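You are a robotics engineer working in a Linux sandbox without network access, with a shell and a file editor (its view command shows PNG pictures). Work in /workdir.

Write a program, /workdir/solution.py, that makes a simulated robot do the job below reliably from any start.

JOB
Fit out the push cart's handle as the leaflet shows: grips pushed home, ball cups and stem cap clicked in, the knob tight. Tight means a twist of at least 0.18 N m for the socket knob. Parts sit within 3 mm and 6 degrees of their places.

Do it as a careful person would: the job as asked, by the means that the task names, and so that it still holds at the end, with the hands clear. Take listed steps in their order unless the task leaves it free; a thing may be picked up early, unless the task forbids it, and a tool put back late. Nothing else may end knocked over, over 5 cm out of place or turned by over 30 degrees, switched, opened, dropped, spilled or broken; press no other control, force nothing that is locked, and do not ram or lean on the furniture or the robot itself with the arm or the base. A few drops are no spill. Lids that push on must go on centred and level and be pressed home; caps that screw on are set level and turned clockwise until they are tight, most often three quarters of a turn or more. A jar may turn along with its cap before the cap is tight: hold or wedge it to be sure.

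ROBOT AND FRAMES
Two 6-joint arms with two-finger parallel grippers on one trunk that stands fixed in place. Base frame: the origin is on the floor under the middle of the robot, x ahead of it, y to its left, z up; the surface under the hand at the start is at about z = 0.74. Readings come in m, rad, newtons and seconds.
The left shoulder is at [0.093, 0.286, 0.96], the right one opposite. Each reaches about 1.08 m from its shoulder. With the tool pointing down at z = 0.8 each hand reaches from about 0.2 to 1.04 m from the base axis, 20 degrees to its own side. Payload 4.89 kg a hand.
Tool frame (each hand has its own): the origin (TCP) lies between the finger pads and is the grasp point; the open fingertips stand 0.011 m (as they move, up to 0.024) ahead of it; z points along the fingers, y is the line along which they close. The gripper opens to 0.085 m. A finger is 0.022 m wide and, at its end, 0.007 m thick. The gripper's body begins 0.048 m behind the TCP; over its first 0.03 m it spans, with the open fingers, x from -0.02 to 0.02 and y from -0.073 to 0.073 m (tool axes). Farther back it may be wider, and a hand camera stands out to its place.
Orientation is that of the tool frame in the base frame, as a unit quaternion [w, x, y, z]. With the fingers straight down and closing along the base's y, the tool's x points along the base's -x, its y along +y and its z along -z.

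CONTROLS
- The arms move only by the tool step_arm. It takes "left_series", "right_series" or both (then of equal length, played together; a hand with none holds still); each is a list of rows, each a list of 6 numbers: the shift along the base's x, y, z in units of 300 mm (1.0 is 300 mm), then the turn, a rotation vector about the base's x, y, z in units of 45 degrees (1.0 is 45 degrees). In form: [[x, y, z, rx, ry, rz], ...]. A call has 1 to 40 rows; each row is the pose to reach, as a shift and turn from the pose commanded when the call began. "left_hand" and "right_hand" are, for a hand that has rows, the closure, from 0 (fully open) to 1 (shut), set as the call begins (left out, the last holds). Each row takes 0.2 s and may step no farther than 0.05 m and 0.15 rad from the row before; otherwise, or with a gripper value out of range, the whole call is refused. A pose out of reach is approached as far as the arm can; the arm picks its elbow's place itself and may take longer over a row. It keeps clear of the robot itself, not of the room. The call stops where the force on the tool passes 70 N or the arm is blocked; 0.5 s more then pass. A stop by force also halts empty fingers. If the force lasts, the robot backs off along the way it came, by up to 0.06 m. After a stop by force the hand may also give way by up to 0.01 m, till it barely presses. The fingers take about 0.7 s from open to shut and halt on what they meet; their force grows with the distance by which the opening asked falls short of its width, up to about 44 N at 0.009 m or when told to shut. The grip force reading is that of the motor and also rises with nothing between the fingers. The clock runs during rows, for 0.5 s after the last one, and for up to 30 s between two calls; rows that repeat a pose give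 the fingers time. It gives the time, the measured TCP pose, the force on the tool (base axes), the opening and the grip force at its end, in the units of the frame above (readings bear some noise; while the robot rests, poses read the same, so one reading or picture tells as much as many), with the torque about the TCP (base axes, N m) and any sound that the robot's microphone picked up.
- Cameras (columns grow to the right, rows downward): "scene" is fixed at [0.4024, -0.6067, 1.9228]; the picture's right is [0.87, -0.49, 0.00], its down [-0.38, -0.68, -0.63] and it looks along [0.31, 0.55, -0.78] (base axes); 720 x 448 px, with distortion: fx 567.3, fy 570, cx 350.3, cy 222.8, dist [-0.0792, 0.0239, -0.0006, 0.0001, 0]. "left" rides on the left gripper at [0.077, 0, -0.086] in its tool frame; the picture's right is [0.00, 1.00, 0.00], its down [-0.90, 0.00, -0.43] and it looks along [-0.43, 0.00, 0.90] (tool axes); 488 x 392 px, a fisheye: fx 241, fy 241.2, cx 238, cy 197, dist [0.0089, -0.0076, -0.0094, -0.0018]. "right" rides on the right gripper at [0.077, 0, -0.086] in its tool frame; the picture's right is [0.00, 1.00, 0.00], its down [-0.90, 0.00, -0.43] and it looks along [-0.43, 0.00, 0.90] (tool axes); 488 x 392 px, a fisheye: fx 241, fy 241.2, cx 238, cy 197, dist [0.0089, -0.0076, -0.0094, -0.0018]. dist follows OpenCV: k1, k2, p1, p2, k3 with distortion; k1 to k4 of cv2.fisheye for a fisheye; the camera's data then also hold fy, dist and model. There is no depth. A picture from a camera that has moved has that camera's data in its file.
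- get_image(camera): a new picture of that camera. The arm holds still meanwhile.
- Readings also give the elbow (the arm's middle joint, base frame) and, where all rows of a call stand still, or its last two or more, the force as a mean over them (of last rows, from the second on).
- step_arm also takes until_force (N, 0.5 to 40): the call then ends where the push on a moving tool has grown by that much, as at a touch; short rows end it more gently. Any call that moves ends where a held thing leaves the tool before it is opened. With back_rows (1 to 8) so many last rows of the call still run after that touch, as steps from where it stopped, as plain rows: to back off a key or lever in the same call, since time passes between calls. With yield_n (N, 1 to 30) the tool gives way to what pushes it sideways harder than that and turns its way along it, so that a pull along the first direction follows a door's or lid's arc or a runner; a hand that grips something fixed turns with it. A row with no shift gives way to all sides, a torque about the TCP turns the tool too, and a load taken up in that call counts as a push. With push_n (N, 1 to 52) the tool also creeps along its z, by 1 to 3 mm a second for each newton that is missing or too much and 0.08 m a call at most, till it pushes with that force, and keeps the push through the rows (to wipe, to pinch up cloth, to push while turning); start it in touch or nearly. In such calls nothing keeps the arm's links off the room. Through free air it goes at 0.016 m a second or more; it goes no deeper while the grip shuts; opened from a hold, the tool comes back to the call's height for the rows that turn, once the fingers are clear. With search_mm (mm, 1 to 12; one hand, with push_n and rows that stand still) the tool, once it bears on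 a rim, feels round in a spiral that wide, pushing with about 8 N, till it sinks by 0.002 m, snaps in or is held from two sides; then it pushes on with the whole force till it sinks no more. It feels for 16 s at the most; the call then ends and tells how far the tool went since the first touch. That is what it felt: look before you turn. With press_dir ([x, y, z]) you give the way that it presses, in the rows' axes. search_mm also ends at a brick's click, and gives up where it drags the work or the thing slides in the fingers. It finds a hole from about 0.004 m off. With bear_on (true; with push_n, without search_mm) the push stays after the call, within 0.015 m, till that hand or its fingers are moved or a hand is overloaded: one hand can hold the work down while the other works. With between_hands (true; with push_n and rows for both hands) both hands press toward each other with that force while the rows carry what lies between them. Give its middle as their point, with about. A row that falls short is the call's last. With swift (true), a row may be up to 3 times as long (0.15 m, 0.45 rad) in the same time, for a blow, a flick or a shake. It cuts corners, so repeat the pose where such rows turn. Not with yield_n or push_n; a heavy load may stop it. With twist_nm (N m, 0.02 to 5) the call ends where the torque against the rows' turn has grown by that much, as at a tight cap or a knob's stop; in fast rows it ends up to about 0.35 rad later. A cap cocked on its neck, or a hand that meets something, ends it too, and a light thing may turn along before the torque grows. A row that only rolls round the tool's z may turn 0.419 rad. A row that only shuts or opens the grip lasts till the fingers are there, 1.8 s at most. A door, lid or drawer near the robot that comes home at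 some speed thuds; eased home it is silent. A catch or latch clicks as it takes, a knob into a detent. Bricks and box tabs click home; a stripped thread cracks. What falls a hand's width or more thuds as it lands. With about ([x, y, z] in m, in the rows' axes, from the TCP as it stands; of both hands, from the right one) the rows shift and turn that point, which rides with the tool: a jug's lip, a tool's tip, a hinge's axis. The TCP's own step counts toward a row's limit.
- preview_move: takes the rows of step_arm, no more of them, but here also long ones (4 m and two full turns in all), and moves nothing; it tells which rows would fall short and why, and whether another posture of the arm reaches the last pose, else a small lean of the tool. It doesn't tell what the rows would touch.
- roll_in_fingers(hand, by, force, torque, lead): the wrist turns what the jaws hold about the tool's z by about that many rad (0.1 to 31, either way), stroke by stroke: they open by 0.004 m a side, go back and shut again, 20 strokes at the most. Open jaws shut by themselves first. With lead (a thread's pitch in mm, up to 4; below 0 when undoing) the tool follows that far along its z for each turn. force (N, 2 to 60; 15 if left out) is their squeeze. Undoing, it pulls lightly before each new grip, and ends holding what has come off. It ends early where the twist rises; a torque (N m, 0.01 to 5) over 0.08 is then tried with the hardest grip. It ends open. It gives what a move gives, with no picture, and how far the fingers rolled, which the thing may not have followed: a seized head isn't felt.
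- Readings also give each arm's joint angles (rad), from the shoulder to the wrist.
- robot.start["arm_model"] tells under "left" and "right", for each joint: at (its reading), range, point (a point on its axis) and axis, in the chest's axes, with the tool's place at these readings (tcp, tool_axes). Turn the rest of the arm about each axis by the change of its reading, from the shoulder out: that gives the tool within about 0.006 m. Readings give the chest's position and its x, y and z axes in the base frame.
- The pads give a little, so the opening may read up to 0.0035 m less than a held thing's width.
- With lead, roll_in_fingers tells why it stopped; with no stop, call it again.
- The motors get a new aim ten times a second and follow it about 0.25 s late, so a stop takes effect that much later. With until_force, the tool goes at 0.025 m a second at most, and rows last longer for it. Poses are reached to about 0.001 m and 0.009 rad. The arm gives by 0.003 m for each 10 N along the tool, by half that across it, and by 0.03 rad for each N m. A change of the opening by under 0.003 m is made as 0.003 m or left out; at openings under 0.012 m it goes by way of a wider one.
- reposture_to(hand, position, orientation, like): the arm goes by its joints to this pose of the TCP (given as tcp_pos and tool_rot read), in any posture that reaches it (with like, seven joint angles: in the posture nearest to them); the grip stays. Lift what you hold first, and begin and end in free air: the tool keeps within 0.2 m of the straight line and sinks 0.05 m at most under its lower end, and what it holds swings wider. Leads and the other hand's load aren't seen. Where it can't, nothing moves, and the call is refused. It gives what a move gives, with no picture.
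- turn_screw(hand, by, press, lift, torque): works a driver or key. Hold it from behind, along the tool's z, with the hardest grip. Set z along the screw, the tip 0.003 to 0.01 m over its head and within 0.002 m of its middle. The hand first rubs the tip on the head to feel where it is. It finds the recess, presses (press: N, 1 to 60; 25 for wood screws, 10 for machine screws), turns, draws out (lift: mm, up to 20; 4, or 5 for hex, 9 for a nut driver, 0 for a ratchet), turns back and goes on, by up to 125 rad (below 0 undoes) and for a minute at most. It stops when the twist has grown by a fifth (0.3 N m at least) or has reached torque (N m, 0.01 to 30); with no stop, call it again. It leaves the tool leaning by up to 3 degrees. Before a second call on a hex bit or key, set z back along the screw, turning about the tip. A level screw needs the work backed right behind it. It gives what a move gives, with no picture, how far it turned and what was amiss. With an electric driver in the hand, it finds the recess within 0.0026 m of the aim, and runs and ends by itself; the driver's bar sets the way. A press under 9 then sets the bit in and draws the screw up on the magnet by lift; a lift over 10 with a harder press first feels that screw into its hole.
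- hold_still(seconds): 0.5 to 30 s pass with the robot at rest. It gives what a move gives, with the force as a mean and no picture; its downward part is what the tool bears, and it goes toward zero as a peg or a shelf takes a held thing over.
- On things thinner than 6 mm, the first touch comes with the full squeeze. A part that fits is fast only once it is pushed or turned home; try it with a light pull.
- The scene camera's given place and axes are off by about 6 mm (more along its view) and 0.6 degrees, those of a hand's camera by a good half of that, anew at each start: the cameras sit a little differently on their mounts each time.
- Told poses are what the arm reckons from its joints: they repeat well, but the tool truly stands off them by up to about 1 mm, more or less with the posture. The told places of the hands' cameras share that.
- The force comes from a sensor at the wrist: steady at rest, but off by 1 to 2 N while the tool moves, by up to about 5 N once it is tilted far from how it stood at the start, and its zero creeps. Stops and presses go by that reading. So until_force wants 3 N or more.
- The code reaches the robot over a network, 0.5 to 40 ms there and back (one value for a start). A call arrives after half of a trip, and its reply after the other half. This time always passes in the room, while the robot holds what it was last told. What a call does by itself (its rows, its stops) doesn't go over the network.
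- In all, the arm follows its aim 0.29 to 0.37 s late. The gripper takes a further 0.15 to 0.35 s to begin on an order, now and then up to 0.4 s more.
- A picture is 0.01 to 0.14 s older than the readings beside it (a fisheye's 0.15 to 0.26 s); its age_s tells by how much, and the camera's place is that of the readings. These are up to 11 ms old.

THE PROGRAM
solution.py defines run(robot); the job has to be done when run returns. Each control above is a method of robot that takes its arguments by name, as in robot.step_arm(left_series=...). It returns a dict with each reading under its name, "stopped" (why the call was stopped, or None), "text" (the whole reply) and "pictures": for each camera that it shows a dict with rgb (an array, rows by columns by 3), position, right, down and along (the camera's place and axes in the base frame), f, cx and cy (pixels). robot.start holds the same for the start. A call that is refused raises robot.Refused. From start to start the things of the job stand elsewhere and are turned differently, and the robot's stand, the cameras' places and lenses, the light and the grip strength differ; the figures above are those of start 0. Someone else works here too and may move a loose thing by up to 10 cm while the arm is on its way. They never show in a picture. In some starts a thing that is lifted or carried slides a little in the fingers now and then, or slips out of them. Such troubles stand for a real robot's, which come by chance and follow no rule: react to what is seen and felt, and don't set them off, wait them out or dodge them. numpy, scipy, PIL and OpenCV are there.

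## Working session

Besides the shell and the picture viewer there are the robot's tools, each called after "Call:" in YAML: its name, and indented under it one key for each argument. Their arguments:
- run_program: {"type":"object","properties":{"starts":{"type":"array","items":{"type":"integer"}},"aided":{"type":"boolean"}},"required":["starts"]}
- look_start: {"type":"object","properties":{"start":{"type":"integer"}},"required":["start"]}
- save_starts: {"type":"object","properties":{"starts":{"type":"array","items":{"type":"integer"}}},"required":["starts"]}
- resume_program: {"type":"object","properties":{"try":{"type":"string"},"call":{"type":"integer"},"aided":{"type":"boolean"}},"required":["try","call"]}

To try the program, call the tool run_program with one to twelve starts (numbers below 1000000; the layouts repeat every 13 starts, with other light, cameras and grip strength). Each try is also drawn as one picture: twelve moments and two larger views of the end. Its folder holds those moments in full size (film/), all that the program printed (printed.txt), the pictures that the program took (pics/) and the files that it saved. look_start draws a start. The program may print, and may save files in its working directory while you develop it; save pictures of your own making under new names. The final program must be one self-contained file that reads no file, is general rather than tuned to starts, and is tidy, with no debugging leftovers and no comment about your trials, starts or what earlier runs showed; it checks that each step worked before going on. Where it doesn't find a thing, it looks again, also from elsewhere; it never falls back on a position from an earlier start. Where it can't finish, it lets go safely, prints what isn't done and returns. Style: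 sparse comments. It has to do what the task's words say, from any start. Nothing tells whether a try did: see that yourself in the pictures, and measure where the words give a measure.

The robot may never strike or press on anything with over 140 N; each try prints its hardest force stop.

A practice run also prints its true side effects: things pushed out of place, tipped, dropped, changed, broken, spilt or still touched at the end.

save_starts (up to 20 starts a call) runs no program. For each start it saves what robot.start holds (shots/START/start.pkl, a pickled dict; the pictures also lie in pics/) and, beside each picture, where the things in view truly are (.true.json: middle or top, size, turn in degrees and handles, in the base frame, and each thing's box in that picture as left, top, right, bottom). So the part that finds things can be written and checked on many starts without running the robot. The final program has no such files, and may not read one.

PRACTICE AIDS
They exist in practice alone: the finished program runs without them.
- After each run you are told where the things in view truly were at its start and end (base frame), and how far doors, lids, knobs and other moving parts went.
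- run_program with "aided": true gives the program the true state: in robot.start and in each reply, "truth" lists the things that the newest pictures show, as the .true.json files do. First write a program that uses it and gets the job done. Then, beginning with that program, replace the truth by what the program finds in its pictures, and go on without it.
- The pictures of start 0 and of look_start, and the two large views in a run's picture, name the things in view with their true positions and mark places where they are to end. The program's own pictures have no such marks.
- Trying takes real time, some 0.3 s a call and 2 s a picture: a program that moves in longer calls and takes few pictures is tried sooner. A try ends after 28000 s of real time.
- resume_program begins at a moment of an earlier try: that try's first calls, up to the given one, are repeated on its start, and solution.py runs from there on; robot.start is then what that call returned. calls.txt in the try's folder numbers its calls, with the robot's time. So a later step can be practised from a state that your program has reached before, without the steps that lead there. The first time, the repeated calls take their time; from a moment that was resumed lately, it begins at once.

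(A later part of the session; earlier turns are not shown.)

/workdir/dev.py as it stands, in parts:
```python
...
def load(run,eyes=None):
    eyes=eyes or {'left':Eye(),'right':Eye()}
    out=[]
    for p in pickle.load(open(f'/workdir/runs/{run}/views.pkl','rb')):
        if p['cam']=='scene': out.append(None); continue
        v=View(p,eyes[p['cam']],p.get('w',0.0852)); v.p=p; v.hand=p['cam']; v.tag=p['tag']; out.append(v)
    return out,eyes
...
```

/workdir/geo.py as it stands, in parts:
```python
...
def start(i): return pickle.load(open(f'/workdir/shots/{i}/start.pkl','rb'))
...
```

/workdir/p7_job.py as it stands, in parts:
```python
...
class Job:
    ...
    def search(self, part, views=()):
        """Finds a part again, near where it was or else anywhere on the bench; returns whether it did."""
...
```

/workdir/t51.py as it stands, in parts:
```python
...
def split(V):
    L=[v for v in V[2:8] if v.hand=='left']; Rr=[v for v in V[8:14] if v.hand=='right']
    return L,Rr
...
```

Call:
run_program:
  starts: [107,108,109,110,111,112,113,114,115,116,117,118]

```text
start 107: the program ran to its end; ended at 901 s after 471 calls; force stops 0; side effects: none; picture: runs/033_start107/film.png
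truly, at the start (base frame, m): foam grip middle [0.669, 0.115, 0.756], turned -87.0 degrees; foam grip middle [0.646, -0.015, 0.756], turned -102.0 degrees; golf ball middle [0.989, 0.457, 0.77], turned -63.0 degrees; golf ball middle [1.016, 0.405, 0.77], turned -63.0 degrees; golf ball middle [1.043, 0.354, 0.77], turned -63.0 degrees; golf tee middle [0.919, -0.134, 0.772], turned -96.0 degrees; golf tee middle [0.916, -0.17, 0.772], turned -96.0 degrees; golf tee middle [0.912, -0.206, 0.772], turned -96.0 degrees; score pencil middle [0.907, -0.241, 0.789], turned -96.0 degrees; club brush middle [0.922, -0.092, 0.793], turned -96.0 degrees; console lid middle [0.778, 0.431, 0.752], turned -89.0 degrees; drink holder middle [0.671, 0.421, 0.768], turned -105.0 degrees; umbrella socket middle [0.75, -0.198, 0.758], turned -109.0 degrees; umbrella tube middle [0.637, -0.244, 0.795], turned -93.0 degrees; stem cap middle [0.667, 0.202, 0.747], turned -99.0 degrees; ball cup middle [0.854, 0.522, 0.751], turned -105.0 degrees
truly, at the end (base frame, m): foam grip middle [0.753, 0.196, 0.791], turned 90.0 degrees; foam grip middle [0.753, -0.016, 0.791], turned -90.0 degrees; golf ball middle [0.809, 0.09, 0.817], turned -49.0 degrees; golf ball middle [0.809, 0.03, 0.817], turned -80.0 degrees; golf ball middle [0.809, 0.15, 0.817], turned -107.0 degrees; golf tee middle [0.87, 0.078, 0.795], turned -112.0 degrees; golf tee middle [0.87, 0.049, 0.795], turned -68.0 degrees; golf tee middle [0.869, 0.023, 0.795], turned 24.0 degrees; score pencil middle [0.869, -0.006, 0.812], turned -81.0 degrees; club brush middle [0.805, -0.006, 0.816], turned -36.0 degrees; console lid middle [0.866, 0.145, 0.795], turned 90.0 degrees; drink holder middle [0.855, 0.251,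 0.77], turned -90.0 degrees; umbrella socket middle [0.855, -0.07, 0.808], turned -90.0 degrees; umbrella tube middle [0.856, -0.094, 0.857], turned -78.0 degrees; stem cap middle [0.755, 0.09, 0.817], turned -99.0 degrees; ball cup middle [0.809, 0.03, 0.791], turned -149.0 degrees
The handle is fitted out.

start 108: the program ran to its end; ended at 979 s after 477 calls; force stops 0; side effects: none; picture: runs/033_start108/film.png
truly, at the start (base frame, m): foam grip middle [0.69, 0.152, 0.756], turned -102.0 degrees; foam grip middle [0.678, 0.016, 0.756], turned -70.0 degrees; golf ball middle [0.964, 0.406, 0.77], turned -93.0 degrees; golf ball middle [0.961, 0.348, 0.77], turned -93.0 degrees; golf ball middle [0.957, 0.29, 0.77], turned -93.0 degrees; golf tee middle [0.93, -0.172, 0.772], turned -104.0 degrees; golf tee middle [0.921, -0.207, 0.772], turned -104.0 degrees; golf tee middle [0.913, -0.242, 0.772], turned -104.0 degrees; score pencil middle [0.903, -0.276, 0.789], turned -104.0 degrees; club brush middle [0.938, -0.13, 0.793], turned -104.0 degrees; console lid middle [0.775, 0.419, 0.752], turned -92.0 degrees; drink holder middle [0.68, 0.426, 0.768], turned -92.0 degrees; umbrella socket middle [0.805, -0.16, 0.758], turned -80.0 degrees; umbrella tube middle [0.75, -0.261, 0.795], turned -61.0 degrees; stem cap middle [0.735, 0.309, 0.747], turned -73.0 degrees; ball cup middle [0.759, 0.532, 0.751], turned -92.0 degrees
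truly, at the end (base frame, m): foam grip middle [0.753, -0.016, 0.791], turned -90.0 degrees; foam grip middle [0.753, 0.196, 0.791], turned -90.0 degrees; golf ball middle [0.809, 0.09, 0.817], turned -153.0 degrees; golf ball middle [0.809, 0.03, 0.817], turned 179.0 degrees; golf ball middle [0.809, 0.15, 0.817], turned -138.0 degrees; golf tee middle [0.87, 0.078, 0.795], turned -81.0 degrees; golf tee middle [0.869, 0.05, 0.795], turned -76.0 degrees; golf tee middle [0.869, 0.022, 0.795], turned -80.0 degrees; score pencil middle [0.869, -0.006, 0.812], turned -94.0 degrees; club brush middle [0.805, -0.006, 0.816], turned -28.0 degrees; console lid middle [0.866, 0.145, 0.795], turned 90.0 degrees; drink holder middle [0.855, 0.251, 0.77], turned -90.0 degrees; umbrella socket middle [0.855, -0.071, 0.808], turned -90.0 degrees; umbrella tube middle [0.855, -0.094, 0.857], turned -46.0 degrees; stem cap middle [0.755, 0.09, 0.817], turned 34.0 degrees; ball cup middle [0.809, 0.03, 0.791], turned -122.0 degrees
The handle is fitted out.

start 109: the program ran to its end; ended at 947 s after 468 calls; force stops 0; side effects: none; picture: runs/033_start109/film.png
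truly, at the start (base frame, m): foam grip middle [0.79, 0.268, 0.756], turned -81.0 degrees; foam grip middle [0.663, 0.036, 0.756], turned -119.0 degrees; golf ball middle [0.915, 0.417, 0.77], turned -90.0 degrees; golf ball middle [0.915, 0.359, 0.77], turned -90.0 degrees; golf ball middle [0.915, 0.301, 0.77], turned -90.0 degrees; golf tee middle [0.988, -0.104, 0.772], turned -118.0 degrees; golf tee middle [0.971, -0.136, 0.772], turned -118.0 degrees; golf tee middle [0.954, -0.167, 0.772], turned -118.0 degrees; score pencil middle [0.936, -0.198, 0.789], turned -118.0 degrees; club brush middle [1.007, -0.066, 0.793], turned -118.0 degrees; console lid middle [0.773, 0.442, 0.752], turned -99.0 degrees; drink holder middle [0.677, 0.441, 0.768], turned -104.0 degrees; umbrella socket middle [0.848, -0.191, 0.758], turned -73.0 degrees; umbrella tube middle [0.7, -0.279, 0.795], turned -84.0 degrees; stem cap middle [0.705, 0.303, 0.747], turned -123.0 degrees; ball cup middle [0.87, 0.492, 0.751], turned -61.0 degrees
truly, at the end (base frame, m): foam grip middle [0.753, 0.196, 0.791], turned -90.0 degrees; foam grip middle [0.753, -0.016, 0.791], turned -90.0 degrees; golf ball middle [0.809, 0.09, 0.817], turned -150.0 degrees; golf ball middle [0.809, 0.03, 0.817], turned 179.0 degrees; golf ball middle [0.809, 0.15, 0.817], turned -137.0 degrees; golf tee middle [0.87, 0.078, 0.795], turned -119.0 degrees; golf tee middle [0.869, 0.051, 0.795], turned -76.0 degrees; golf tee middle [0.868, 0.022, 0.795], turned -86.0 degrees; score pencil middle [0.869, -0.007, 0.812], turned -94.0 degrees; club brush middle [0.805, -0.006, 0.816], turned -74.0 degrees; console lid middle [0.866, 0.145, 0.795], turned 90.0 degrees; drink holder middle [0.855, 0.251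, 0.77], turned -90.0 degrees; umbrella socket middle [0.855, -0.071, 0.808], turned -90.0 degrees; umbrella tube middle [0.855, -0.094, 0.857], turned -69.0 degrees; stem cap middle [0.755, 0.09, 0.817], turned 162.0 degrees; ball cup middle [0.809, 0.03, 0.791], turned -90.0 degrees
The handle is fitted out.

start 110: the program ran to its end; ended at 869 s after 436 calls; force stops 0; side effects: none; picture: runs/033_start110/film.png
truly, at the start (base frame, m): foam grip middle [0.68, 0.146, 0.756], turned -105.0 degrees; foam grip middle [0.686, -0.011, 0.756], turned -103.0 degrees; golf ball middle [0.934, 0.48, 0.77], turned -70.0 degrees; golf ball middle [0.953, 0.425, 0.77], turned -70.0 degrees; golf ball middle [0.973, 0.37, 0.77], turned -70.0 degrees; golf tee middle [0.938, -0.192, 0.772], turned -97.0 degrees; golf tee middle [0.934, -0.228, 0.772], turned -97.0 degrees; golf tee middle [0.929, -0.264, 0.772], turned -97.0 degrees; score pencil middle [0.924, -0.299, 0.789], turned -97.0 degrees; club brush middle [0.942, -0.15, 0.793], turned -97.0 degrees; console lid middle [0.774, 0.444, 0.752], turned -101.0 degrees; drink holder middle [0.671, 0.444, 0.768], turned -89.0 degrees; umbrella socket middle [0.861, -0.228, 0.758], turned -90.0 degrees; umbrella tube middle [0.746, -0.197, 0.795], turned -127.0 degrees; stem cap middle [0.707, 0.24, 0.747], turned -91.0 degrees; ball cup middle [0.854, 0.509, 0.751], turned -106.0 degrees
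truly, at the end (base frame, m): foam grip middle [0.753, 0.196, 0.791], turned 90.0 degrees; foam grip middle [0.753, -0.016, 0.791], turned -90.0 degrees; golf ball middle [0.809, 0.09, 0.817], turned -55.0 degrees; golf ball middle [0.809, 0.03, 0.817], turned -86.0 degrees; golf ball middle [0.809, 0.15, 0.817], turned -115.0 degrees; golf tee middle [0.87, 0.078, 0.795], turned -112.0 degrees; golf tee middle [0.869, 0.051, 0.795], turned -67.0 degrees; golf tee middle [0.869, 0.023, 0.795], turned 22.0 degrees; score pencil middle [0.869, -0.007, 0.812], turned -83.0 degrees; club brush middle [0.805, -0.006, 0.816], turned -37.0 degrees; console lid middle [0.865, 0.145, 0.795], turned 90.0 degrees; drink holder middle [0.855, 0.251, 0.77], turned -90.0 degrees; umbrella socket middle [0.855, -0.07, 0.808], turned -90.0 degrees; umbrella tube middle [0.855, -0.094, 0.857], turned -112.0 degrees; stem cap middle [0.755, 0.09, 0.817], turned -106.0 degrees; ball cup middle [0.809, 0.03, 0.791], turned -136.0 degrees
The handle is fitted out.

start 111: the program ran to its end; ended at 875 s after 466 calls; force stops 0; side effects: none; picture: runs/033_start111/film.png
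truly, at the start (base frame, m): foam grip middle [0.64, 0.141, 0.756], turned -83.0 degrees; foam grip middle [0.695, -0.06, 0.756], turned -81.0 degrees; golf ball middle [0.932, 0.476, 0.77], turned -98.0 degrees; golf ball middle [0.923, 0.419, 0.77], turned -98.0 degrees; golf ball middle [0.914, 0.362, 0.77], turned -98.0 degrees; golf tee middle [0.932, -0.126, 0.772], turned -92.0 degrees; golf tee middle [0.931, -0.162, 0.772], turned -92.0 degrees; golf tee middle [0.929, -0.198, 0.772], turned -92.0 degrees; score pencil middle [0.927, -0.233, 0.789], turned -92.0 degrees; club brush middle [0.932, -0.084, 0.793], turned -92.0 degrees; console lid middle [0.76, 0.489, 0.752], turned -84.0 degrees; drink holder middle [0.765, 0.34, 0.768], turned -84.0 degrees; umbrella socket middle [0.852, -0.15, 0.758], turned -93.0 degrees; umbrella tube middle [0.756, -0.159, 0.795], turned -87.0 degrees; stem cap middle [0.657, 0.267, 0.747], turned -75.0 degrees; ball cup middle [0.835, 0.502, 0.751], turned -98.0 degrees
truly, at the end (base frame, m): foam grip middle [0.753, 0.196, 0.791], turned 90.0 degrees; foam grip middle [0.753, -0.016, 0.791], turned -90.0 degrees; golf ball middle [0.809, 0.09, 0.817], turned -143.0 degrees; golf ball middle [0.809, 0.03, 0.817], turned 171.0 degrees; golf ball middle [0.809, 0.15, 0.817], turned -144.0 degrees; golf tee middle [0.87, 0.078, 0.795], turned -112.0 degrees; golf tee middle [0.869, 0.051, 0.795], turned -17.0 degrees; golf tee middle [0.869, 0.023, 0.795], turned 28.0 degrees; score pencil middle [0.869, -0.007, 0.812], turned -77.0 degrees; club brush middle [0.805, -0.007, 0.816], turned -32.0 degrees; console lid middle [0.866, 0.145, 0.795], turned 90.0 degrees; drink holder middle [0.855, 0.251, 0.77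], turned -90.0 degrees; umbrella socket middle [0.855, -0.07, 0.808], turned -90.0 degrees; umbrella tube middle [0.856, -0.094, 0.857], turned -87.0 degrees; stem cap middle [0.755, 0.09, 0.817], turned -90.0 degrees; ball cup middle [0.809, 0.03, 0.791], turned -128.0 degrees
The handle is fitted out.

start 112: the program ran to its end; ended at 1283 s after 584 calls; force stops 0; side effects: none; picture: runs/033_start112/film.png
truly, at the start (base frame, m): foam grip middle [0.797, 0.275, 0.756], turned -74.0 degrees; foam grip middle [0.681, 0.034, 0.756], turned -69.0 degrees; golf ball middle [0.911, 0.48, 0.77], turned -87.0 degrees; golf ball middle [0.914, 0.422, 0.77], turned -87.0 degrees; golf ball middle [0.918, 0.364, 0.77], turned -87.0 degrees; golf tee middle [0.923, -0.163, 0.772], turned -82.0 degrees; golf tee middle [0.928, -0.198, 0.772], turned -82.0 degrees; golf tee middle [0.933, -0.234, 0.772], turned -82.0 degrees; score pencil middle [0.937, -0.269, 0.789], turned -82.0 degrees; club brush middle [0.915, -0.12, 0.793], turned -82.0 degrees; console lid middle [0.781, 0.416, 0.752], turned -92.0 degrees; drink holder middle [0.673, 0.413, 0.768], turned -97.0 degrees; umbrella socket middle [0.821, -0.228, 0.758], turned -66.0 degrees; umbrella tube middle [0.695, -0.244, 0.795], turned -75.0 degrees; stem cap middle [0.689, 0.193, 0.747], turned -64.0 degrees; ball cup middle [0.807, 0.507, 0.751], turned -98.0 degrees
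truly, at the end (base frame, m): foam grip middle [0.753, 0.196, 0.791], turned -90.0 degrees; foam grip middle [0.753, -0.016, 0.791], turned 90.0 degrees; golf ball middle [0.803, 0.06, 0.82], turned 169.0 degrees; golf ball middle [0.915, 0.421, 0.761], turned -87.0 degrees; golf ball middle [0.884, 0.254, 0.77], turned -43.0 degrees; golf tee middle [0.923, -0.163, 0.772], turned -82.0 degrees; golf tee middle [0.928, -0.198, 0.772], turned -82.0 degrees; golf tee middle [0.933, -0.234, 0.772], turned -82.0 degrees; score pencil middle [0.937, -0.269, 0.789], turned -82.0 degrees; club brush middle [0.915, -0.12, 0.793], turned -82.0 degrees; console lid middle [0.781, 0.416, 0.752], turned -92.0 degrees; drink holder middle [0.673, 0.413, 0.768], turned -97.0 degrees; umbrella socket middle [0.821, -0.228, 0.758], turned -66.0 degrees; umbrella tube middle [0.695, -0.244, 0.795], turned -75.0 degrees; stem cap middle [0.755, 0.09, 0.817], turned -61.0 degrees; ball cup middle [0.809, 0.03, 0.791], turned -128.0 degrees
Stopped: no golf ball was found. Not fitted: golf ball, golf ball, golf ball, lid, golf tee, golf tee, golf tee, pencil, brush, drink holder, umbrella socket, knob, umbrella tube.

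start 113: the program ran to its end; ended at 993 s after 481 calls; force stops 0; side effects: none; picture: runs/033_start113/film.png
truly, at the start (base frame, m): foam grip middle [0.688, 0.172, 0.756], turned -97.0 degrees; foam grip middle [0.68, 0.021, 0.756], turned -64.0 degrees; golf ball middle [1.004, 0.427, 0.77], turned -127.0 degrees; golf ball middle [0.969, 0.381, 0.77], turned -127.0 degrees; golf ball middle [0.934, 0.335, 0.77], turned -127.0 degrees; golf tee middle [0.921, -0.201, 0.772], turned -87.0 degrees; golf tee middle [0.922, -0.237, 0.772], turned -87.0 degrees; golf tee middle [0.924, -0.273, 0.772], turned -87.0 degrees; score pencil middle [0.925, -0.309, 0.789], turned -87.0 degrees; club brush middle [0.917, -0.159, 0.793], turned -87.0 degrees; console lid middle [0.776, 0.407, 0.752], turned -100.0 degrees; drink holder middle [0.685, 0.402, 0.768], turned -90.0 degrees; umbrella socket middle [0.772, -0.132, 0.758], turned -73.0 degrees; umbrella tube middle [0.758, -0.294, 0.795], turned -112.0 degrees; stem cap middle [0.686, 0.304, 0.747], turned -60.0 degrees; ball cup middle [0.843, 0.507, 0.751], turned -83.0 degrees
truly, at the end (base frame, m): foam grip middle [0.753, -0.016, 0.791], turned -90.0 degrees; foam grip middle [0.753, 0.196, 0.791], turned -90.0 degrees; golf ball middle [0.809, 0.09, 0.817], turned -157.0 degrees; golf ball middle [0.809, 0.03, 0.817], turned 173.0 degrees; golf ball middle [0.809, 0.15, 0.817], turned -173.0 degrees; golf tee middle [0.87, 0.079, 0.795], turned -102.0 degrees; golf tee middle [0.869, 0.051, 0.795], turned 16.0 degrees; golf tee middle [0.869, 0.023, 0.795], turned 33.0 degrees; score pencil middle [0.869, -0.006, 0.812], turned -72.0 degrees; club brush middle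 [0.805, -0.006, 0.816], turned -13.0 degrees; console lid middle [0.866, 0.145, 0.795], turned 90.0 degrees; drink holder middle [0.855, 0.251, 0.77], turned -90.0 degrees; umbrella socket middle [0.855, -0.07, 0.808], turned -91.0 degrees; umbrella tube middle [0.855, -0.094, 0.857], turned -97.0 degrees; stem cap middle [0.755, 0.09, 0.817], turned -120.0 degrees; ball cup middle [0.809, 0.03, 0.791], turned -143.0 degrees
The handle is fitted out.

start 114: the program ran to its end; ended at 1146 s after 560 calls; force stops 0; side effects: none; picture: runs/033_start114/film.png
truly, at the start (base frame, m): foam grip middle [0.694, 0.141, 0.756], turned -95.0 degrees; foam grip middle [0.674, -0.051, 0.756], turned -84.0 degrees; golf ball middle [1.001, 0.413, 0.77], turned -86.0 degrees; golf ball middle [1.006, 0.355, 0.77], turned -86.0 degrees; golf ball middle [1.01, 0.297, 0.77], turned -86.0 degrees; golf tee middle [0.945, -0.194, 0.772], turned -85.0 degrees; golf tee middle [0.948, -0.23, 0.772], turned -85.0 degrees; golf tee middle [0.952, -0.266, 0.772], turned -85.0 degrees; score pencil middle [0.954, -0.301, 0.789], turned -84.0 degrees; club brush middle [0.94, -0.152, 0.793], turned -84.0 degrees; console lid middle [0.729, 0.459, 0.752], turned -121.0 degrees; drink holder middle [0.738, 0.32, 0.768], turned -88.0 degrees; umbrella socket middle [0.846, -0.273, 0.758], turned -63.0 degrees; umbrella tube middle [0.758, -0.144, 0.795], turned -57.0 degrees; stem cap middle [0.655, 0.323, 0.747], turned -86.0 degrees; ball cup middle [0.928, 0.469, 0.751], turned -129.0 degrees
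truly, at the end (base frame, m): foam grip middle [0.753, -0.016, 0.791], turned -90.0 degrees; foam grip middle [0.753, 0.196, 0.791], turned 90.0 degrees; golf ball middle [0.809, 0.09, 0.817], turned -55.0 degrees; golf ball middle [0.809, 0.03, 0.817], turned -84.0 degrees; golf ball middle [0.809, 0.15, 0.817], turned -130.0 degrees; golf tee middle [0.87, 0.078, 0.795], turned -99.0 degrees; golf tee middle [0.87, 0.05, 0.795], turned -71.0 degrees; golf tee middle [0.869, 0.022, 0.795], turned 45.0 degrees; score pencil middle [0.869, -0.006, 0.812], turned -69.0 degrees; club brush middle [0.805, -0.006, 0.816], turned -9.0 degrees; console lid middle [0.866, 0.145, 0.795], turned 90.0 degrees; drink holder middle [0.855, 0.251, 0.77], turned -90.0 degrees; umbrella socket middle [0.855, -0.071, 0.808], turned -89.0 degrees; umbrella tube middle [0.855, -0.094, 0.857], turned -57.0 degrees; stem cap middle [0.755, 0.09, 0.817], turned -99.0 degrees; ball cup middle [0.809, 0.03, 0.791], turned -151.0 degrees
The handle is fitted out.

start 115: the program ran to its end; ended at 1250 s after 571 calls; force stops 0; side effects: none; picture: runs/033_start115/film.png
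truly, at the start (base frame, m): foam grip middle [0.676, 0.186, 0.756], turned -99.0 degrees; foam grip middle [0.667, -0.012, 0.756], turned -81.0 degrees; golf ball middle [0.948, 0.471, 0.77], turned -85.0 degrees; golf ball middle [0.953, 0.413, 0.77], turned -85.0 degrees; golf ball middle [0.958, 0.355, 0.77], turned -85.0 degrees; golf tee middle [0.943, -0.164, 0.772], turned -100.0 degrees; golf tee middle [0.937, -0.2, 0.772], turned -100.0 degrees; golf tee middle [0.931, -0.235, 0.772], turned -100.0 degrees; score pencil middle [0.924, -0.27, 0.789], turned -100.0 degrees; club brush middle [0.949, -0.122, 0.793], turned -100.0 degrees; console lid middle [0.737, 0.337, 0.752], turned -87.0 degrees; drink holder middle [0.673, 0.458, 0.768], turned -71.0 degrees; umbrella socket middle [0.8, -0.227, 0.758], turned -109.0 degrees; umbrella tube middle [0.721, -0.156, 0.795], turned -91.0 degrees; stem cap middle [0.676, 0.311, 0.747], turned -91.0 degrees; ball cup middle [0.85, 0.524, 0.751], turned -110.0 degrees
truly, at the end (base frame, m): foam grip middle [0.753, 0.196, 0.791], turned -90.0 degrees; foam grip middle [0.753, -0.016, 0.791], turned 90.0 degrees; golf ball middle [0.809, 0.09, 0.817], turned -145.0 degrees; golf ball middle [0.809, 0.03, 0.817], turned 169.0 degrees; golf ball middle [0.809, 0.15, 0.817], turned -131.0 degrees; golf tee middle [0.869, 0.078, 0.795], turned -99.0 degrees; golf tee middle [0.868, 0.049, 0.795], turned -71.0 degrees; golf tee middle [0.869, 0.022, 0.795], turned 20.0 degrees; score pencil middle [0.869, -0.006, 0.812], turned -99.0 degrees; club brush middle [0.805, -0.007, 0.816], turned -39.0 degrees; console lid middle [0.866, 0.144, 0.795], turned 90.0 degrees; drink holder middle [0.855, 0.251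, 0.771], turned -90.0 degrees; umbrella socket middle [0.855, -0.07, 0.808], turned -90.0 degrees; umbrella tube middle [0.855, -0.094, 0.857], turned -133.0 degrees; stem cap middle [0.755, 0.09, 0.817], turned -106.0 degrees; ball cup middle [0.809, 0.03, 0.791], turned -139.0 degrees
The handle is fitted out.

start 116: the program ran to its end; ended at 975 s after 482 calls; force stops 0; side effects: none; picture: runs/033_start116/film.png
truly, at the start (base frame, m): foam grip middle [0.679, 0.166, 0.756], turned -111.0 degrees; foam grip middle [0.705, 0.0, 0.756], turned -80.0 degrees; golf ball middle [0.95, 0.485, 0.77], turned -94.0 degrees; golf ball middle [0.946, 0.427, 0.77], turned -94.0 degrees; golf ball middle [0.942, 0.37, 0.77], turned -94.0 degrees; golf tee middle [0.915, -0.083, 0.772], turned -81.0 degrees; golf tee middle [0.921, -0.119, 0.772], turned -81.0 degrees; golf tee middle [0.926, -0.154, 0.772], turned -81.0 degrees; score pencil middle [0.93, -0.189, 0.789], turned -81.0 degrees; club brush middle [0.907, -0.041, 0.793], turned -81.0 degrees; console lid middle [0.717, 0.46, 0.752], turned -90.0 degrees; drink holder middle [0.749, 0.322, 0.768], turned -86.0 degrees; umbrella socket middle [0.834, -0.243, 0.758], turned -99.0 degrees; umbrella tube middle [0.734, -0.269, 0.795], turned -121.0 degrees; stem cap middle [0.673, 0.325, 0.747], turned -77.0 degrees; ball cup middle [0.8, 0.543, 0.751], turned -57.0 degrees
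truly, at the end (base frame, m): foam grip middle [0.753, 0.196, 0.791], turned 90.0 degrees; foam grip middle [0.753, -0.016, 0.791], turned -90.0 degrees; golf ball middle [0.809, 0.09, 0.817], turned -138.0 degrees; golf ball middle [0.809, 0.03, 0.817], turned 177.0 degrees; golf ball middle [0.809, 0.15, 0.817], turned -139.0 degrees; golf tee middle [0.87, 0.077, 0.795], turned -112.0 degrees; golf tee middle [0.87, 0.051, 0.795], turned 24.0 degrees; golf tee middle [0.869, 0.023, 0.795], turned 23.0 degrees; score pencil middle [0.869, -0.006, 0.812], turned -65.0 degrees; club brush middle [0.805, -0.006, 0.816], turned -5.0 degrees; console lid middle [0.865, 0.145, 0.795], turned 90.0 degrees; drink holder middle [0.855, 0.251, 0.77], turned -90.0 degrees; umbrella socket middle [0.855, -0.07, 0.808], turned -90.0 degrees; umbrella tube middle [0.855, -0.094, 0.857], turned -106.0 degrees; stem cap middle [0.755, 0.09, 0.817], turned -90.0 degrees; ball cup middle [0.809, 0.03, 0.791], turned -88.0 degrees
The handle is fitted out.

start 117: the program ran to its end; ended at 917 s after 456 calls; force stops 0; side effects: none; picture: runs/033_start117/film.png
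truly, at the start (base frame, m): foam grip middle [0.72, 0.267, 0.756], turned -89.0 degrees; foam grip middle [0.665, 0.103, 0.756], turned -57.0 degrees; golf ball middle [0.942, 0.435, 0.77], turned -86.0 degrees; golf ball middle [0.946, 0.377, 0.77], turned -86.0 degrees; golf ball middle [0.95, 0.319, 0.77], turned -86.0 degrees; golf tee middle [0.938, -0.14, 0.772], turned -65.0 degrees; golf tee middle [0.954, -0.172, 0.772], turned -65.0 degrees; golf tee middle [0.969, -0.205, 0.772], turned -65.0 degrees; score pencil middle [0.982, -0.237, 0.789], turned -65.0 degrees; club brush middle [0.919, -0.102, 0.793], turned -65.0 degrees; console lid middle [0.772, 0.462, 0.752], turned -93.0 degrees; drink holder middle [0.67, 0.393, 0.768], turned -78.0 degrees; umbrella socket middle [0.838, -0.156, 0.758], turned -116.0 degrees; umbrella tube middle [0.746, -0.277, 0.795], turned -98.0 degrees; stem cap middle [0.658, 0.238, 0.747], turned -56.0 degrees; ball cup middle [0.908, 0.513, 0.751], turned -106.0 degrees
truly, at the end (base frame, m): foam grip middle [0.753, 0.196, 0.791], turned -90.0 degrees; foam grip middle [0.753, -0.016, 0.791], turned 90.0 degrees; golf ball middle [0.809, 0.09, 0.817], turned -146.0 degrees; golf ball middle [0.809, 0.03, 0.817], turned -87.0 degrees; golf ball middle [0.809, 0.15, 0.817], turned -132.0 degrees; golf tee middle [0.869, 0.077, 0.795], turned -110.0 degrees; golf tee middle [0.869, 0.049, 0.795], turned 24.0 degrees; golf tee middle [0.869, 0.021, 0.795], turned 25.0 degrees; score pencil middle [0.869, -0.006, 0.812], turned -54.0 degrees; club brush middle [0.805, -0.006, 0.816], turned 10.0 degrees; console lid middle [0.866, 0.145, 0.795], turned 90.0 degrees; drink holder middle [0.855, 0.251, 0.77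], turned -90.0 degrees; umbrella socket middle [0.855, -0.07, 0.808], turned -90.0 degrees; umbrella tube middle [0.855, -0.094, 0.857], turned -82.0 degrees; stem cap middle [0.755, 0.09, 0.817], turned -51.0 degrees; ball cup middle [0.809, 0.03, 0.791], turned -136.0 degrees
The handle is fitted out.

start 118: the program ran to its end; ended at 987 s after 464 calls; force stops 0; side effects: none; picture: runs/033_start118/film.png
truly, at the start (base frame, m): foam grip middle [0.685, 0.16, 0.756], turned -99.0 degrees; foam grip middle [0.664, -0.038, 0.756], turned -60.0 degrees; golf ball middle [0.92, 0.521, 0.77], turned -89.0 degrees; golf ball middle [0.921, 0.463, 0.77], turned -89.0 degrees; golf ball middle [0.922, 0.405, 0.77], turned -89.0 degrees; golf tee middle [0.984, -0.223, 0.772], turned -114.0 degrees; golf tee middle [0.969, -0.256, 0.772], turned -114.0 degrees; golf tee middle [0.954, -0.289, 0.772], turned -114.0 degrees; score pencil middle [0.939, -0.321, 0.789], turned -114.0 degrees; club brush middle [1.0, -0.184, 0.793], turned -114.0 degrees; console lid middle [0.772, 0.395, 0.752], turned -89.0 degrees; drink holder middle [0.657, 0.427, 0.768], turned -89.0 degrees; umbrella socket middle [0.86, -0.166, 0.758], turned -111.0 degrees; umbrella tube middle [0.774, -0.138, 0.795], turned -87.0 degrees; stem cap middle [0.657, 0.261, 0.747], turned -83.0 degrees; ball cup middle [0.77, 0.492, 0.751], turned -54.0 degrees
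truly, at the end (base frame, m): foam grip middle [0.753, 0.196, 0.791], turned 90.0 degrees; foam grip middle [0.753, -0.016, 0.791], turned -90.0 degrees; golf ball middle [0.809, 0.09, 0.817], turned -134.0 degrees; golf ball middle [0.809, 0.03, 0.817], turned -180.0 degrees; golf ball middle [0.809, 0.15, 0.817], turned -149.0 degrees; golf tee middle [0.869, 0.078, 0.795], turned -135.0 degrees; golf tee middle [0.869, 0.051, 0.795], turned -69.0 degrees; golf tee middle [0.869, 0.023, 0.795], turned 20.0 degrees; score pencil middle [0.869, -0.006, 0.812], turned -98.0 degrees; club brush middle [0.805, -0.006, 0.816], turned -59.0 degrees; console lid middle [0.866, 0.144, 0.795], turned 90.0 degrees; drink holder middle [0.856, 0.251, 0.77], turned -90.0 degrees; umbrella socket middle [0.855, -0.071, 0.808], turned -89.0 degrees; umbrella tube middle [0.856, -0.094, 0.857], turned -89.0 degrees; stem cap middle [0.755, 0.09, 0.817], turned -95.0 degrees; ball cup middle [0.809, 0.03, 0.791], turned -91.0 degrees
The handle is fitted out.
```

View /workdir/runs/033_start112/film.png

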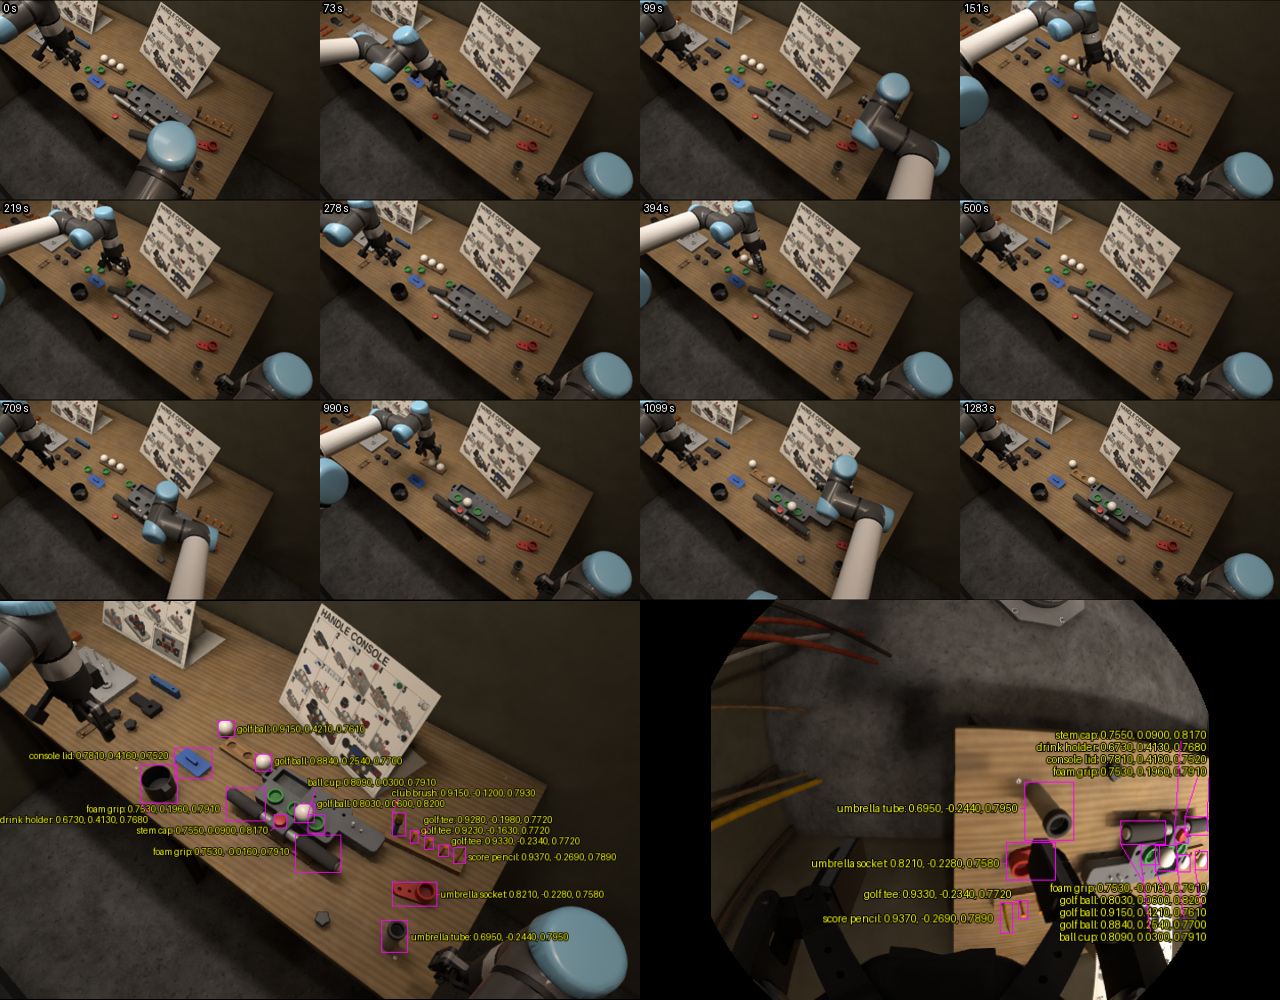

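```bash
cd /workdir && ls runs/033_start112 runs/033_start112/pics | head -30; ls runs/033_start112/pics | wc -l; sed -n 1,3p runs/033_start112/calls.txt | cut -c1-300; wc -l runs/033_start112/calls.txt; grep -n -i "left the\|thud\|heard" runs/033_start112/calls.txt | cut -c1-250 | head -20
```

```text
runs/033_start112:
calls.txt
film
film.png
pics
printed.txt
solution.py

runs/033_start112/pics:
000_left.json
000_left.png
000_right.json
000_right.png
000_scene.json
000_scene.png
002_left.json
002_left.png
003_right.json
003_right.png
006_left.json
006_left.png
007_right.json
007_right.png
009_left.json
009_left.png
010_right.json
010_right.png
013_left.json
013_left.png
015_left.json
444
1 2.7 s step_arm
2 2.7 s get_image
3 2.7 s get_image
584 runs/033_start112/calls.txt
```

```bash
cd /workdir && cat > t93.py <<'E'
import sys,glob,json,cv2,numpy as np
run,a,b=sys.argv[1],int(sys.argv[2]),int(sys.argv[3]); step=int(sys.argv[4]) if len(sys.argv)>4 else 1
T={int(l.split()[0]):l.split()[1] for l in open(f'runs/{run}/calls.txt')}
fs=[f for f in sorted(glob.glob(f'runs/{run}/pics/*.png')) if a<=int(f.split('/')[-1][:3])<=b and 'scene' not in f][::step]
ims=[]
for f in fs:
    n=int(f.split('/')[-1][:3]); im=cv2.imread(f)[::-1,::-1]; im=(255*(im/255)**.7).astype(np.uint8); im=cv2.resize(im,(305,245),interpolation=cv2.INTER_AREA)
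    p=json.load(open(f[:-3]+'json'))['position']
    cv2.putText(im,f"{n} {f.split('_')[-1][0]} {T.get(n)}s {p[0]:.2f} {p[1]:.2f} {p[2]:.2f}",(2,14),0,.45,(0,255,255),1); ims.append(im)
ims+=[ims[0]*0]*(-len(ims)%6)
cv2.imwrite('v/a.png',np.vstack([np.hstack(ims[i:i+6]) for i in range(0,len(ims),6)])); print(len(fs))
E
python3 t93.py 033_start112 0 110; grep -n "get_image" runs/033_start112/calls.txt | awk '{printf "%s:%s ", $1,$2}' | sed 's/[0-9]*:\([0-9]*:\)/\1/g'
```

```text
47
2:2.7 3:2.7 5:5.7 6:5.7 8:9.0 9:9.0 11:12.7 13:16.6 15:22.9 16:23.0 18:26.3 19:26.3 21:30.0 23:33.9 26:69.7 28:73.0 30:76.3 32:80.2 34:82.3 36:84.8 38:86.9 41:92.2 43:94.3 45:96.8 47:98.9 50:110.2 52:112.5 54:114.8 56:120.8 58:123.1 60:125.4 62:131.1 65:137.7 67:139.9 70:151.5 72:156.4 74:159.7 76:164.2 78:166.2 80:168.7 82:170.8 85:176.3 87:178.4 89:180.9 91:183.0 94:197.0 97:203.6 99:207.1 102:224.1 104:229.0 106:232.3 109:241.1 112:247.7 114:251.1 117:265.4 119:270.3 121:273.6 123:278.0 125:280.1 127:282.6 129:284.6 132:290.0 134:292.1 136:294.8 138:296.9 141:309.6 144:316.1 146:319.6 149:332.3 151:337.2 153:340.5 155:344.8 157:346.9 159:349.4 161:351.4 164:356.8 166:358.9 168:361.4 170:363.5 173:375.5 176:381.2 178:384.7 181:397.4 183:400.7 185:404.0 187:409.6 190:416.5 192:419.6 195:433.4 197:437.7 199:441.2 202:453.9 204:457.2 206:460.6 208:468.6 210:470.6 212:473.1 214:475.2 217:480.8 219:482.9 221:485.4 223:487.5 226:503.4 228:505.7 230:516.3 232:521.4 234:525.7 237:538.8 239:543.9 241:548.2 244:561.2 247:567.8 249:571.2 253:610.0 259:620.2 266:633.2 272:643.0 282:668.9 285:677.1 292:690.4 304:718.1 307:727.1 313:737.8 319:746.0 321:751.0 328:767.3 335:776.3 337:780.0 343:792.5 350:801.3 352:805.1 358:814.9 366:824.5 368:827.9 375:844.8 382:852.3 384:856.8 386:860.3 388:863.8 391:872.7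 393:877.6 395:880.9 398:889.7 401:895.4 403:898.9 405:906.7 407:908.8 409:911.2 411:913.3 414:918.7 416:920.8 418:923.3 420:925.4 423:938.0 425:940.3 427:942.6 429:949.3 431:951.6 433:953.9 435:960.0 438:966.5 440:968.9 443:978.7 445:981.0 447:983.3 449:989.5 458:1012.8 464:1024.1 466:1029.0 468:1033.3 470:1038.1 472:1040.2 474:1042.7 476:1044.8 479:1050.3 481:1052.4 483:1054.9 485:1057.0 488:1070.0 491:1076.5 493:1080.0 496:1090.4 499:1096.8 501:1099.0 504:1110.2 507:1116.0 509:1119.5 512:1130.2 514:1133.7 516:1137.2 519:1147.7 522:1153.6 524:1157.0 527:1168.5 529:1171.8 531:1175.1 533:1180.6 535:1184.9 537:1188.4 539:1194.2 541:1196.3 543:1198.8 545:1200.9 548:1206.2 550:1208.3 552:1210.8 554:1212.9 557:1225.3 559:1227.6 561:1229.9 563:1235.7 565:1238.0 567:1240.3 569:1245.5 572:1252.1 574:1254.4 577:1264.5 580:1271.3 582:1275.3 
```

View /workdir/v/a.png

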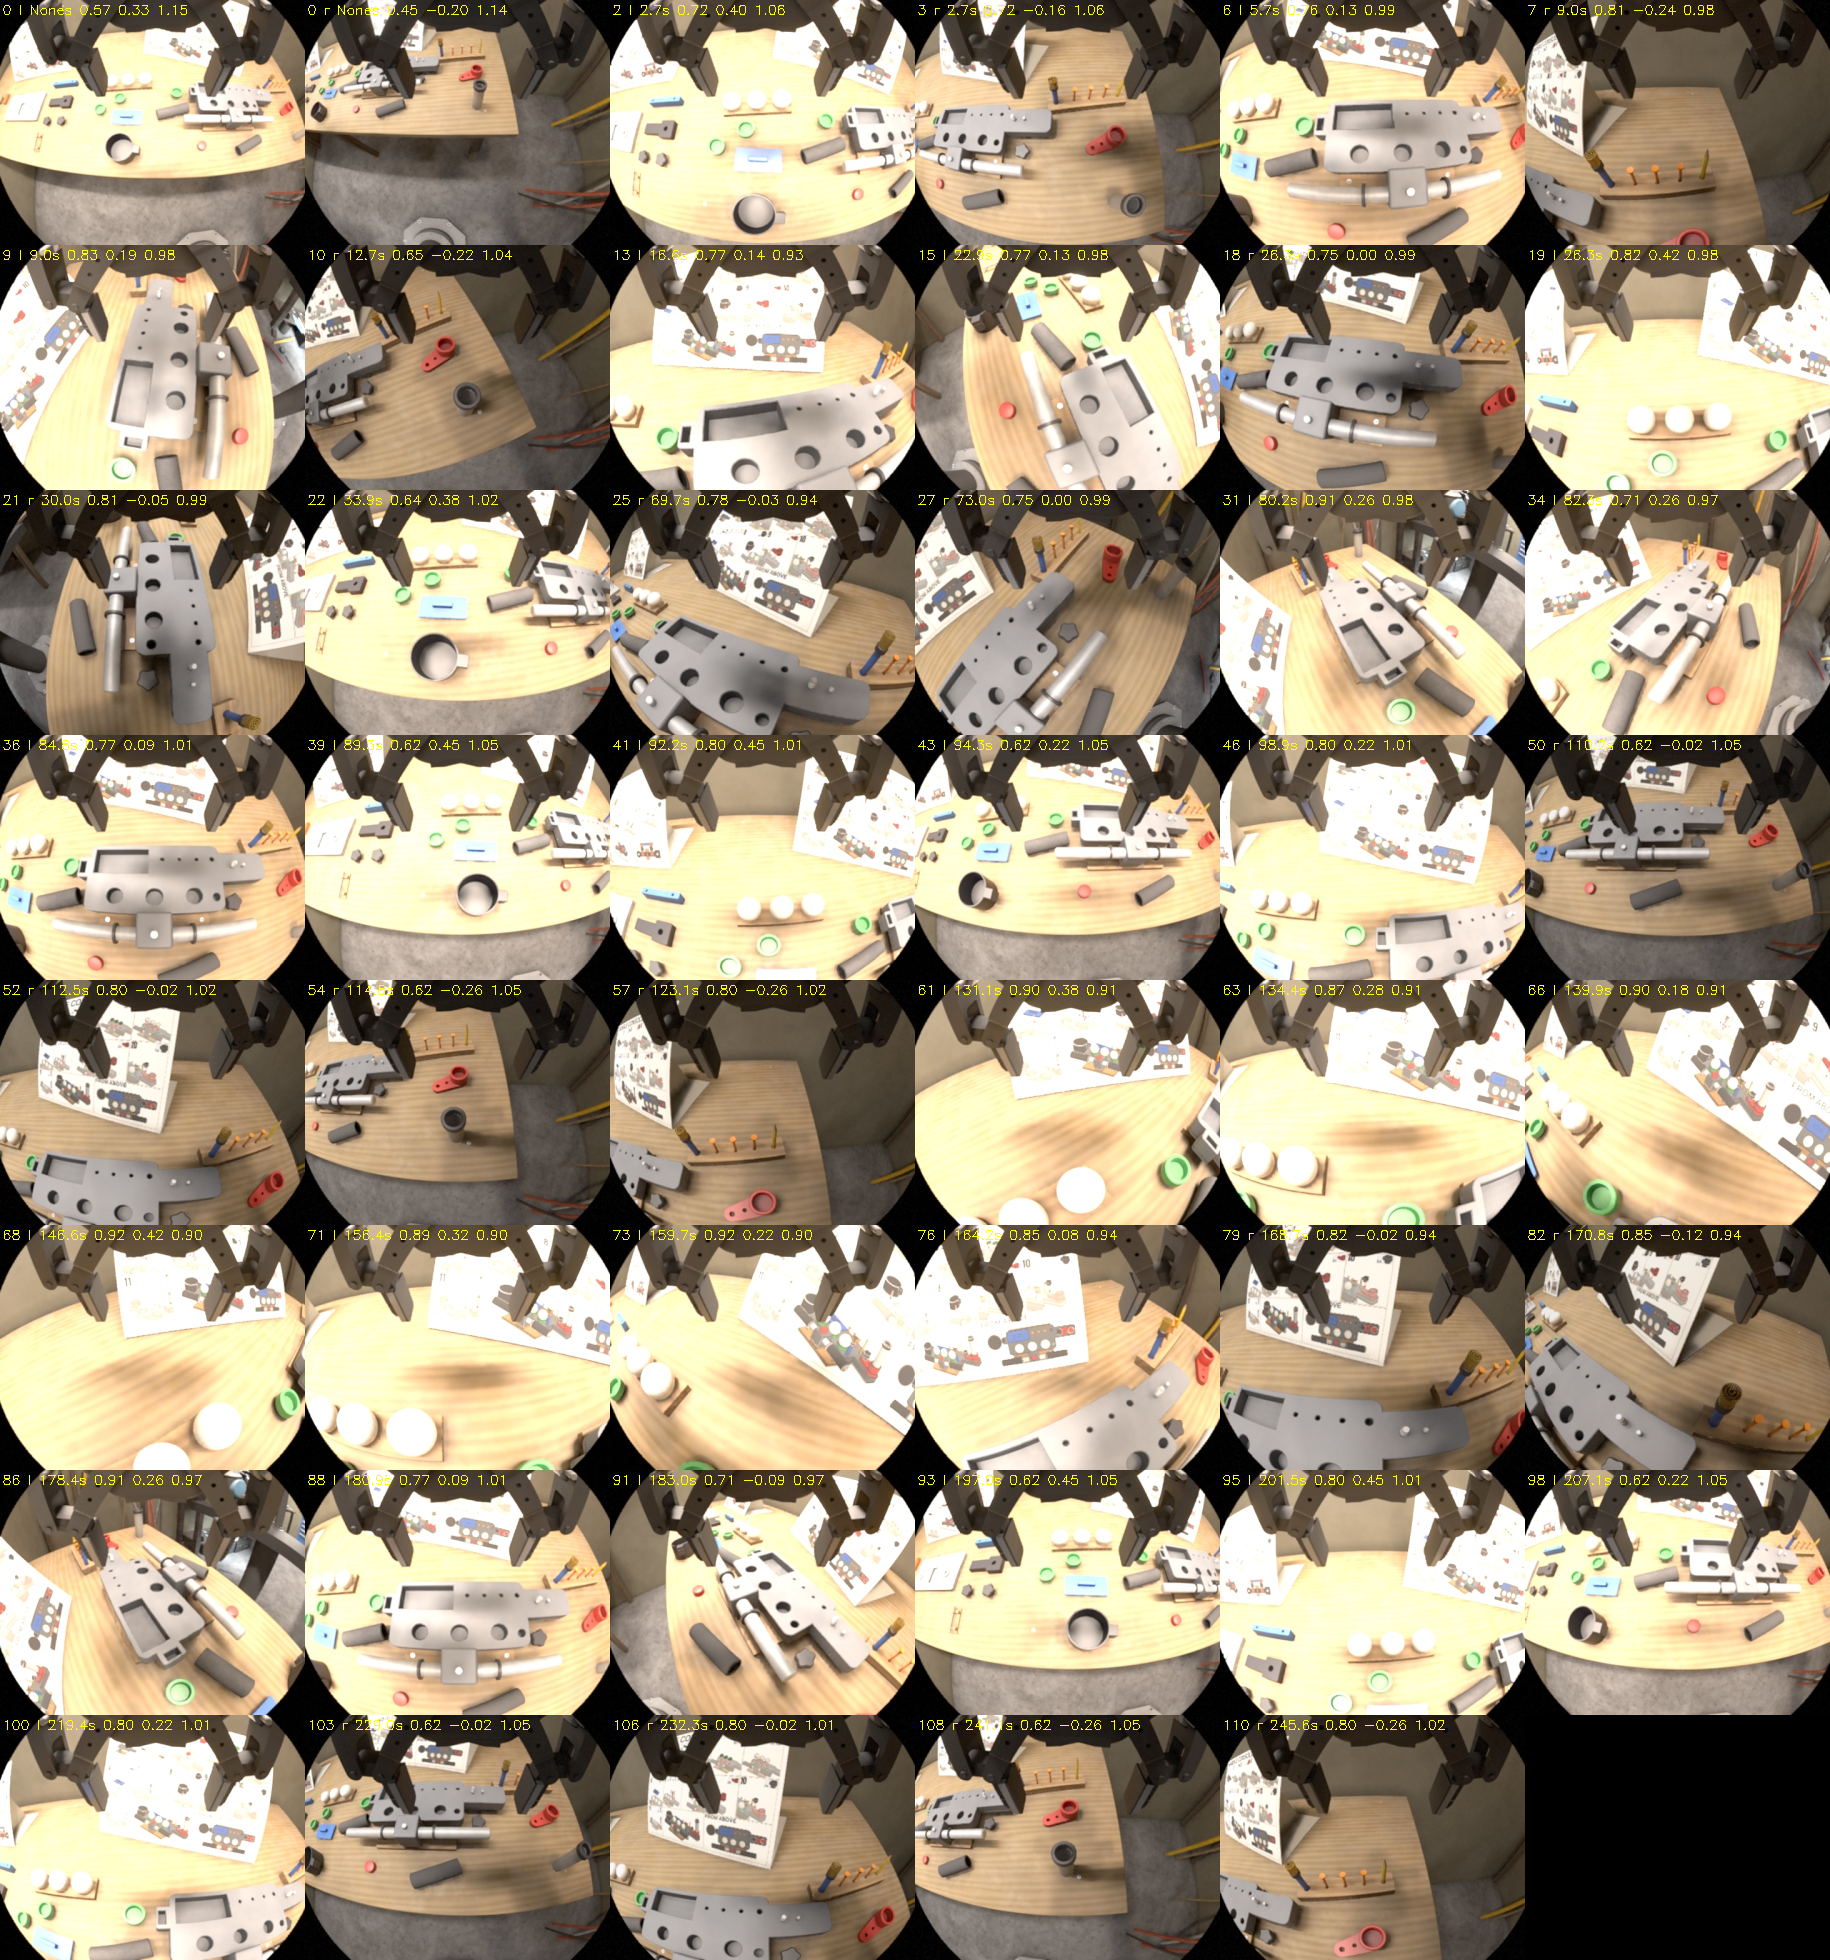

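```bash
cd /workdir && cat > t94.py <<'E'
import glob,cv2,numpy as np,re,sys
S={}
for f in glob.glob('runs/*/pics/000_left.png')+glob.glob('shots/*/pics/*left.png'):
    m=re.search(r'start(\d+)/|shots/(\d+)/',f); n=int(m.group(1) or m.group(2))
    if 'resum' in f: continue
    S.setdefault(n,f)
rows=[]
for n,f in sorted(S.items()):
    for side in ('left','right'):
        im=cv2.imread(f.replace('left',side))
        if im is None: continue
        im=im[:,:,::-1].reshape(-1,3).astype(float); g=im[:,1]
        w=im[(im[:,0]>im[:,2]*1.12)&(g>np.percentile(g,55))]
        rows.append((n,side,np.median(w,0),(w[:,0]>250).mean(),(w[:,1]>250).mean()))
rows.sort(key=lambda r:r[2][1])
print(len(rows),np.percentile([r[2][1] for r in rows],[0,1,5,25,50,75,95,99,100]))
for r in rows[:8]+rows[-int(sys.argv[1]):]: print(r[0],r[1],r[2],round(r[3],2),round(r[4],2))
E
python3 t94.py 16; ls shots | tr '\n' ' '
```

```text
232 [ 67.    77.31 101.   120.   141.   160.   184.45 197.83 254.  ]
41 right [76. 67. 58.] 0.0 0.0
106 right [74. 68. 57.] 0.0 0.0
99 right [88. 77. 64.] 0.0 0.0
100 right [91. 78. 67.] 0.0 0.0
25 right [88. 79. 70.] 0.0 0.0
23 right [93. 80. 71.] 0.02 0.0
39 right [92. 82. 69.] 0.02 0.0
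80 right [95. 83. 72.] 0.06 0.02
114 left [221. 180. 125.] 0.08 0.0
111 left [225. 181. 124.] 0.07 0.0
11 right [217. 183. 139.] 0.14 0.06
9 right [222. 184. 135.] 0.26 0.06
22 left [222. 185. 136.] 0.1 0.0
9 left [220. 186. 138.] 0.01 0.0
11 left [232. 188. 137.] 0.2 0.0
42 left [224. 188. 137.] 0.04 0.0
37 left [229. 190. 144.] 0.12 0.0
69 left [221. 190. 143.] 0.0 0.0
27 left [226. 191. 137.] 0.12 0.0
6 left [230. 193. 140.] 0.05 0.0
107 left [238. 193. 140.] 0.4 0.0
87 left [243. 200. 149.] 0.44 0.0
7 left [248. 214. 163.] 0.47 0.21
112 left [255. 254. 179.] 0.83 0.55
0 1 10 11 12 2 3 4 5 6 7 8 9 
```

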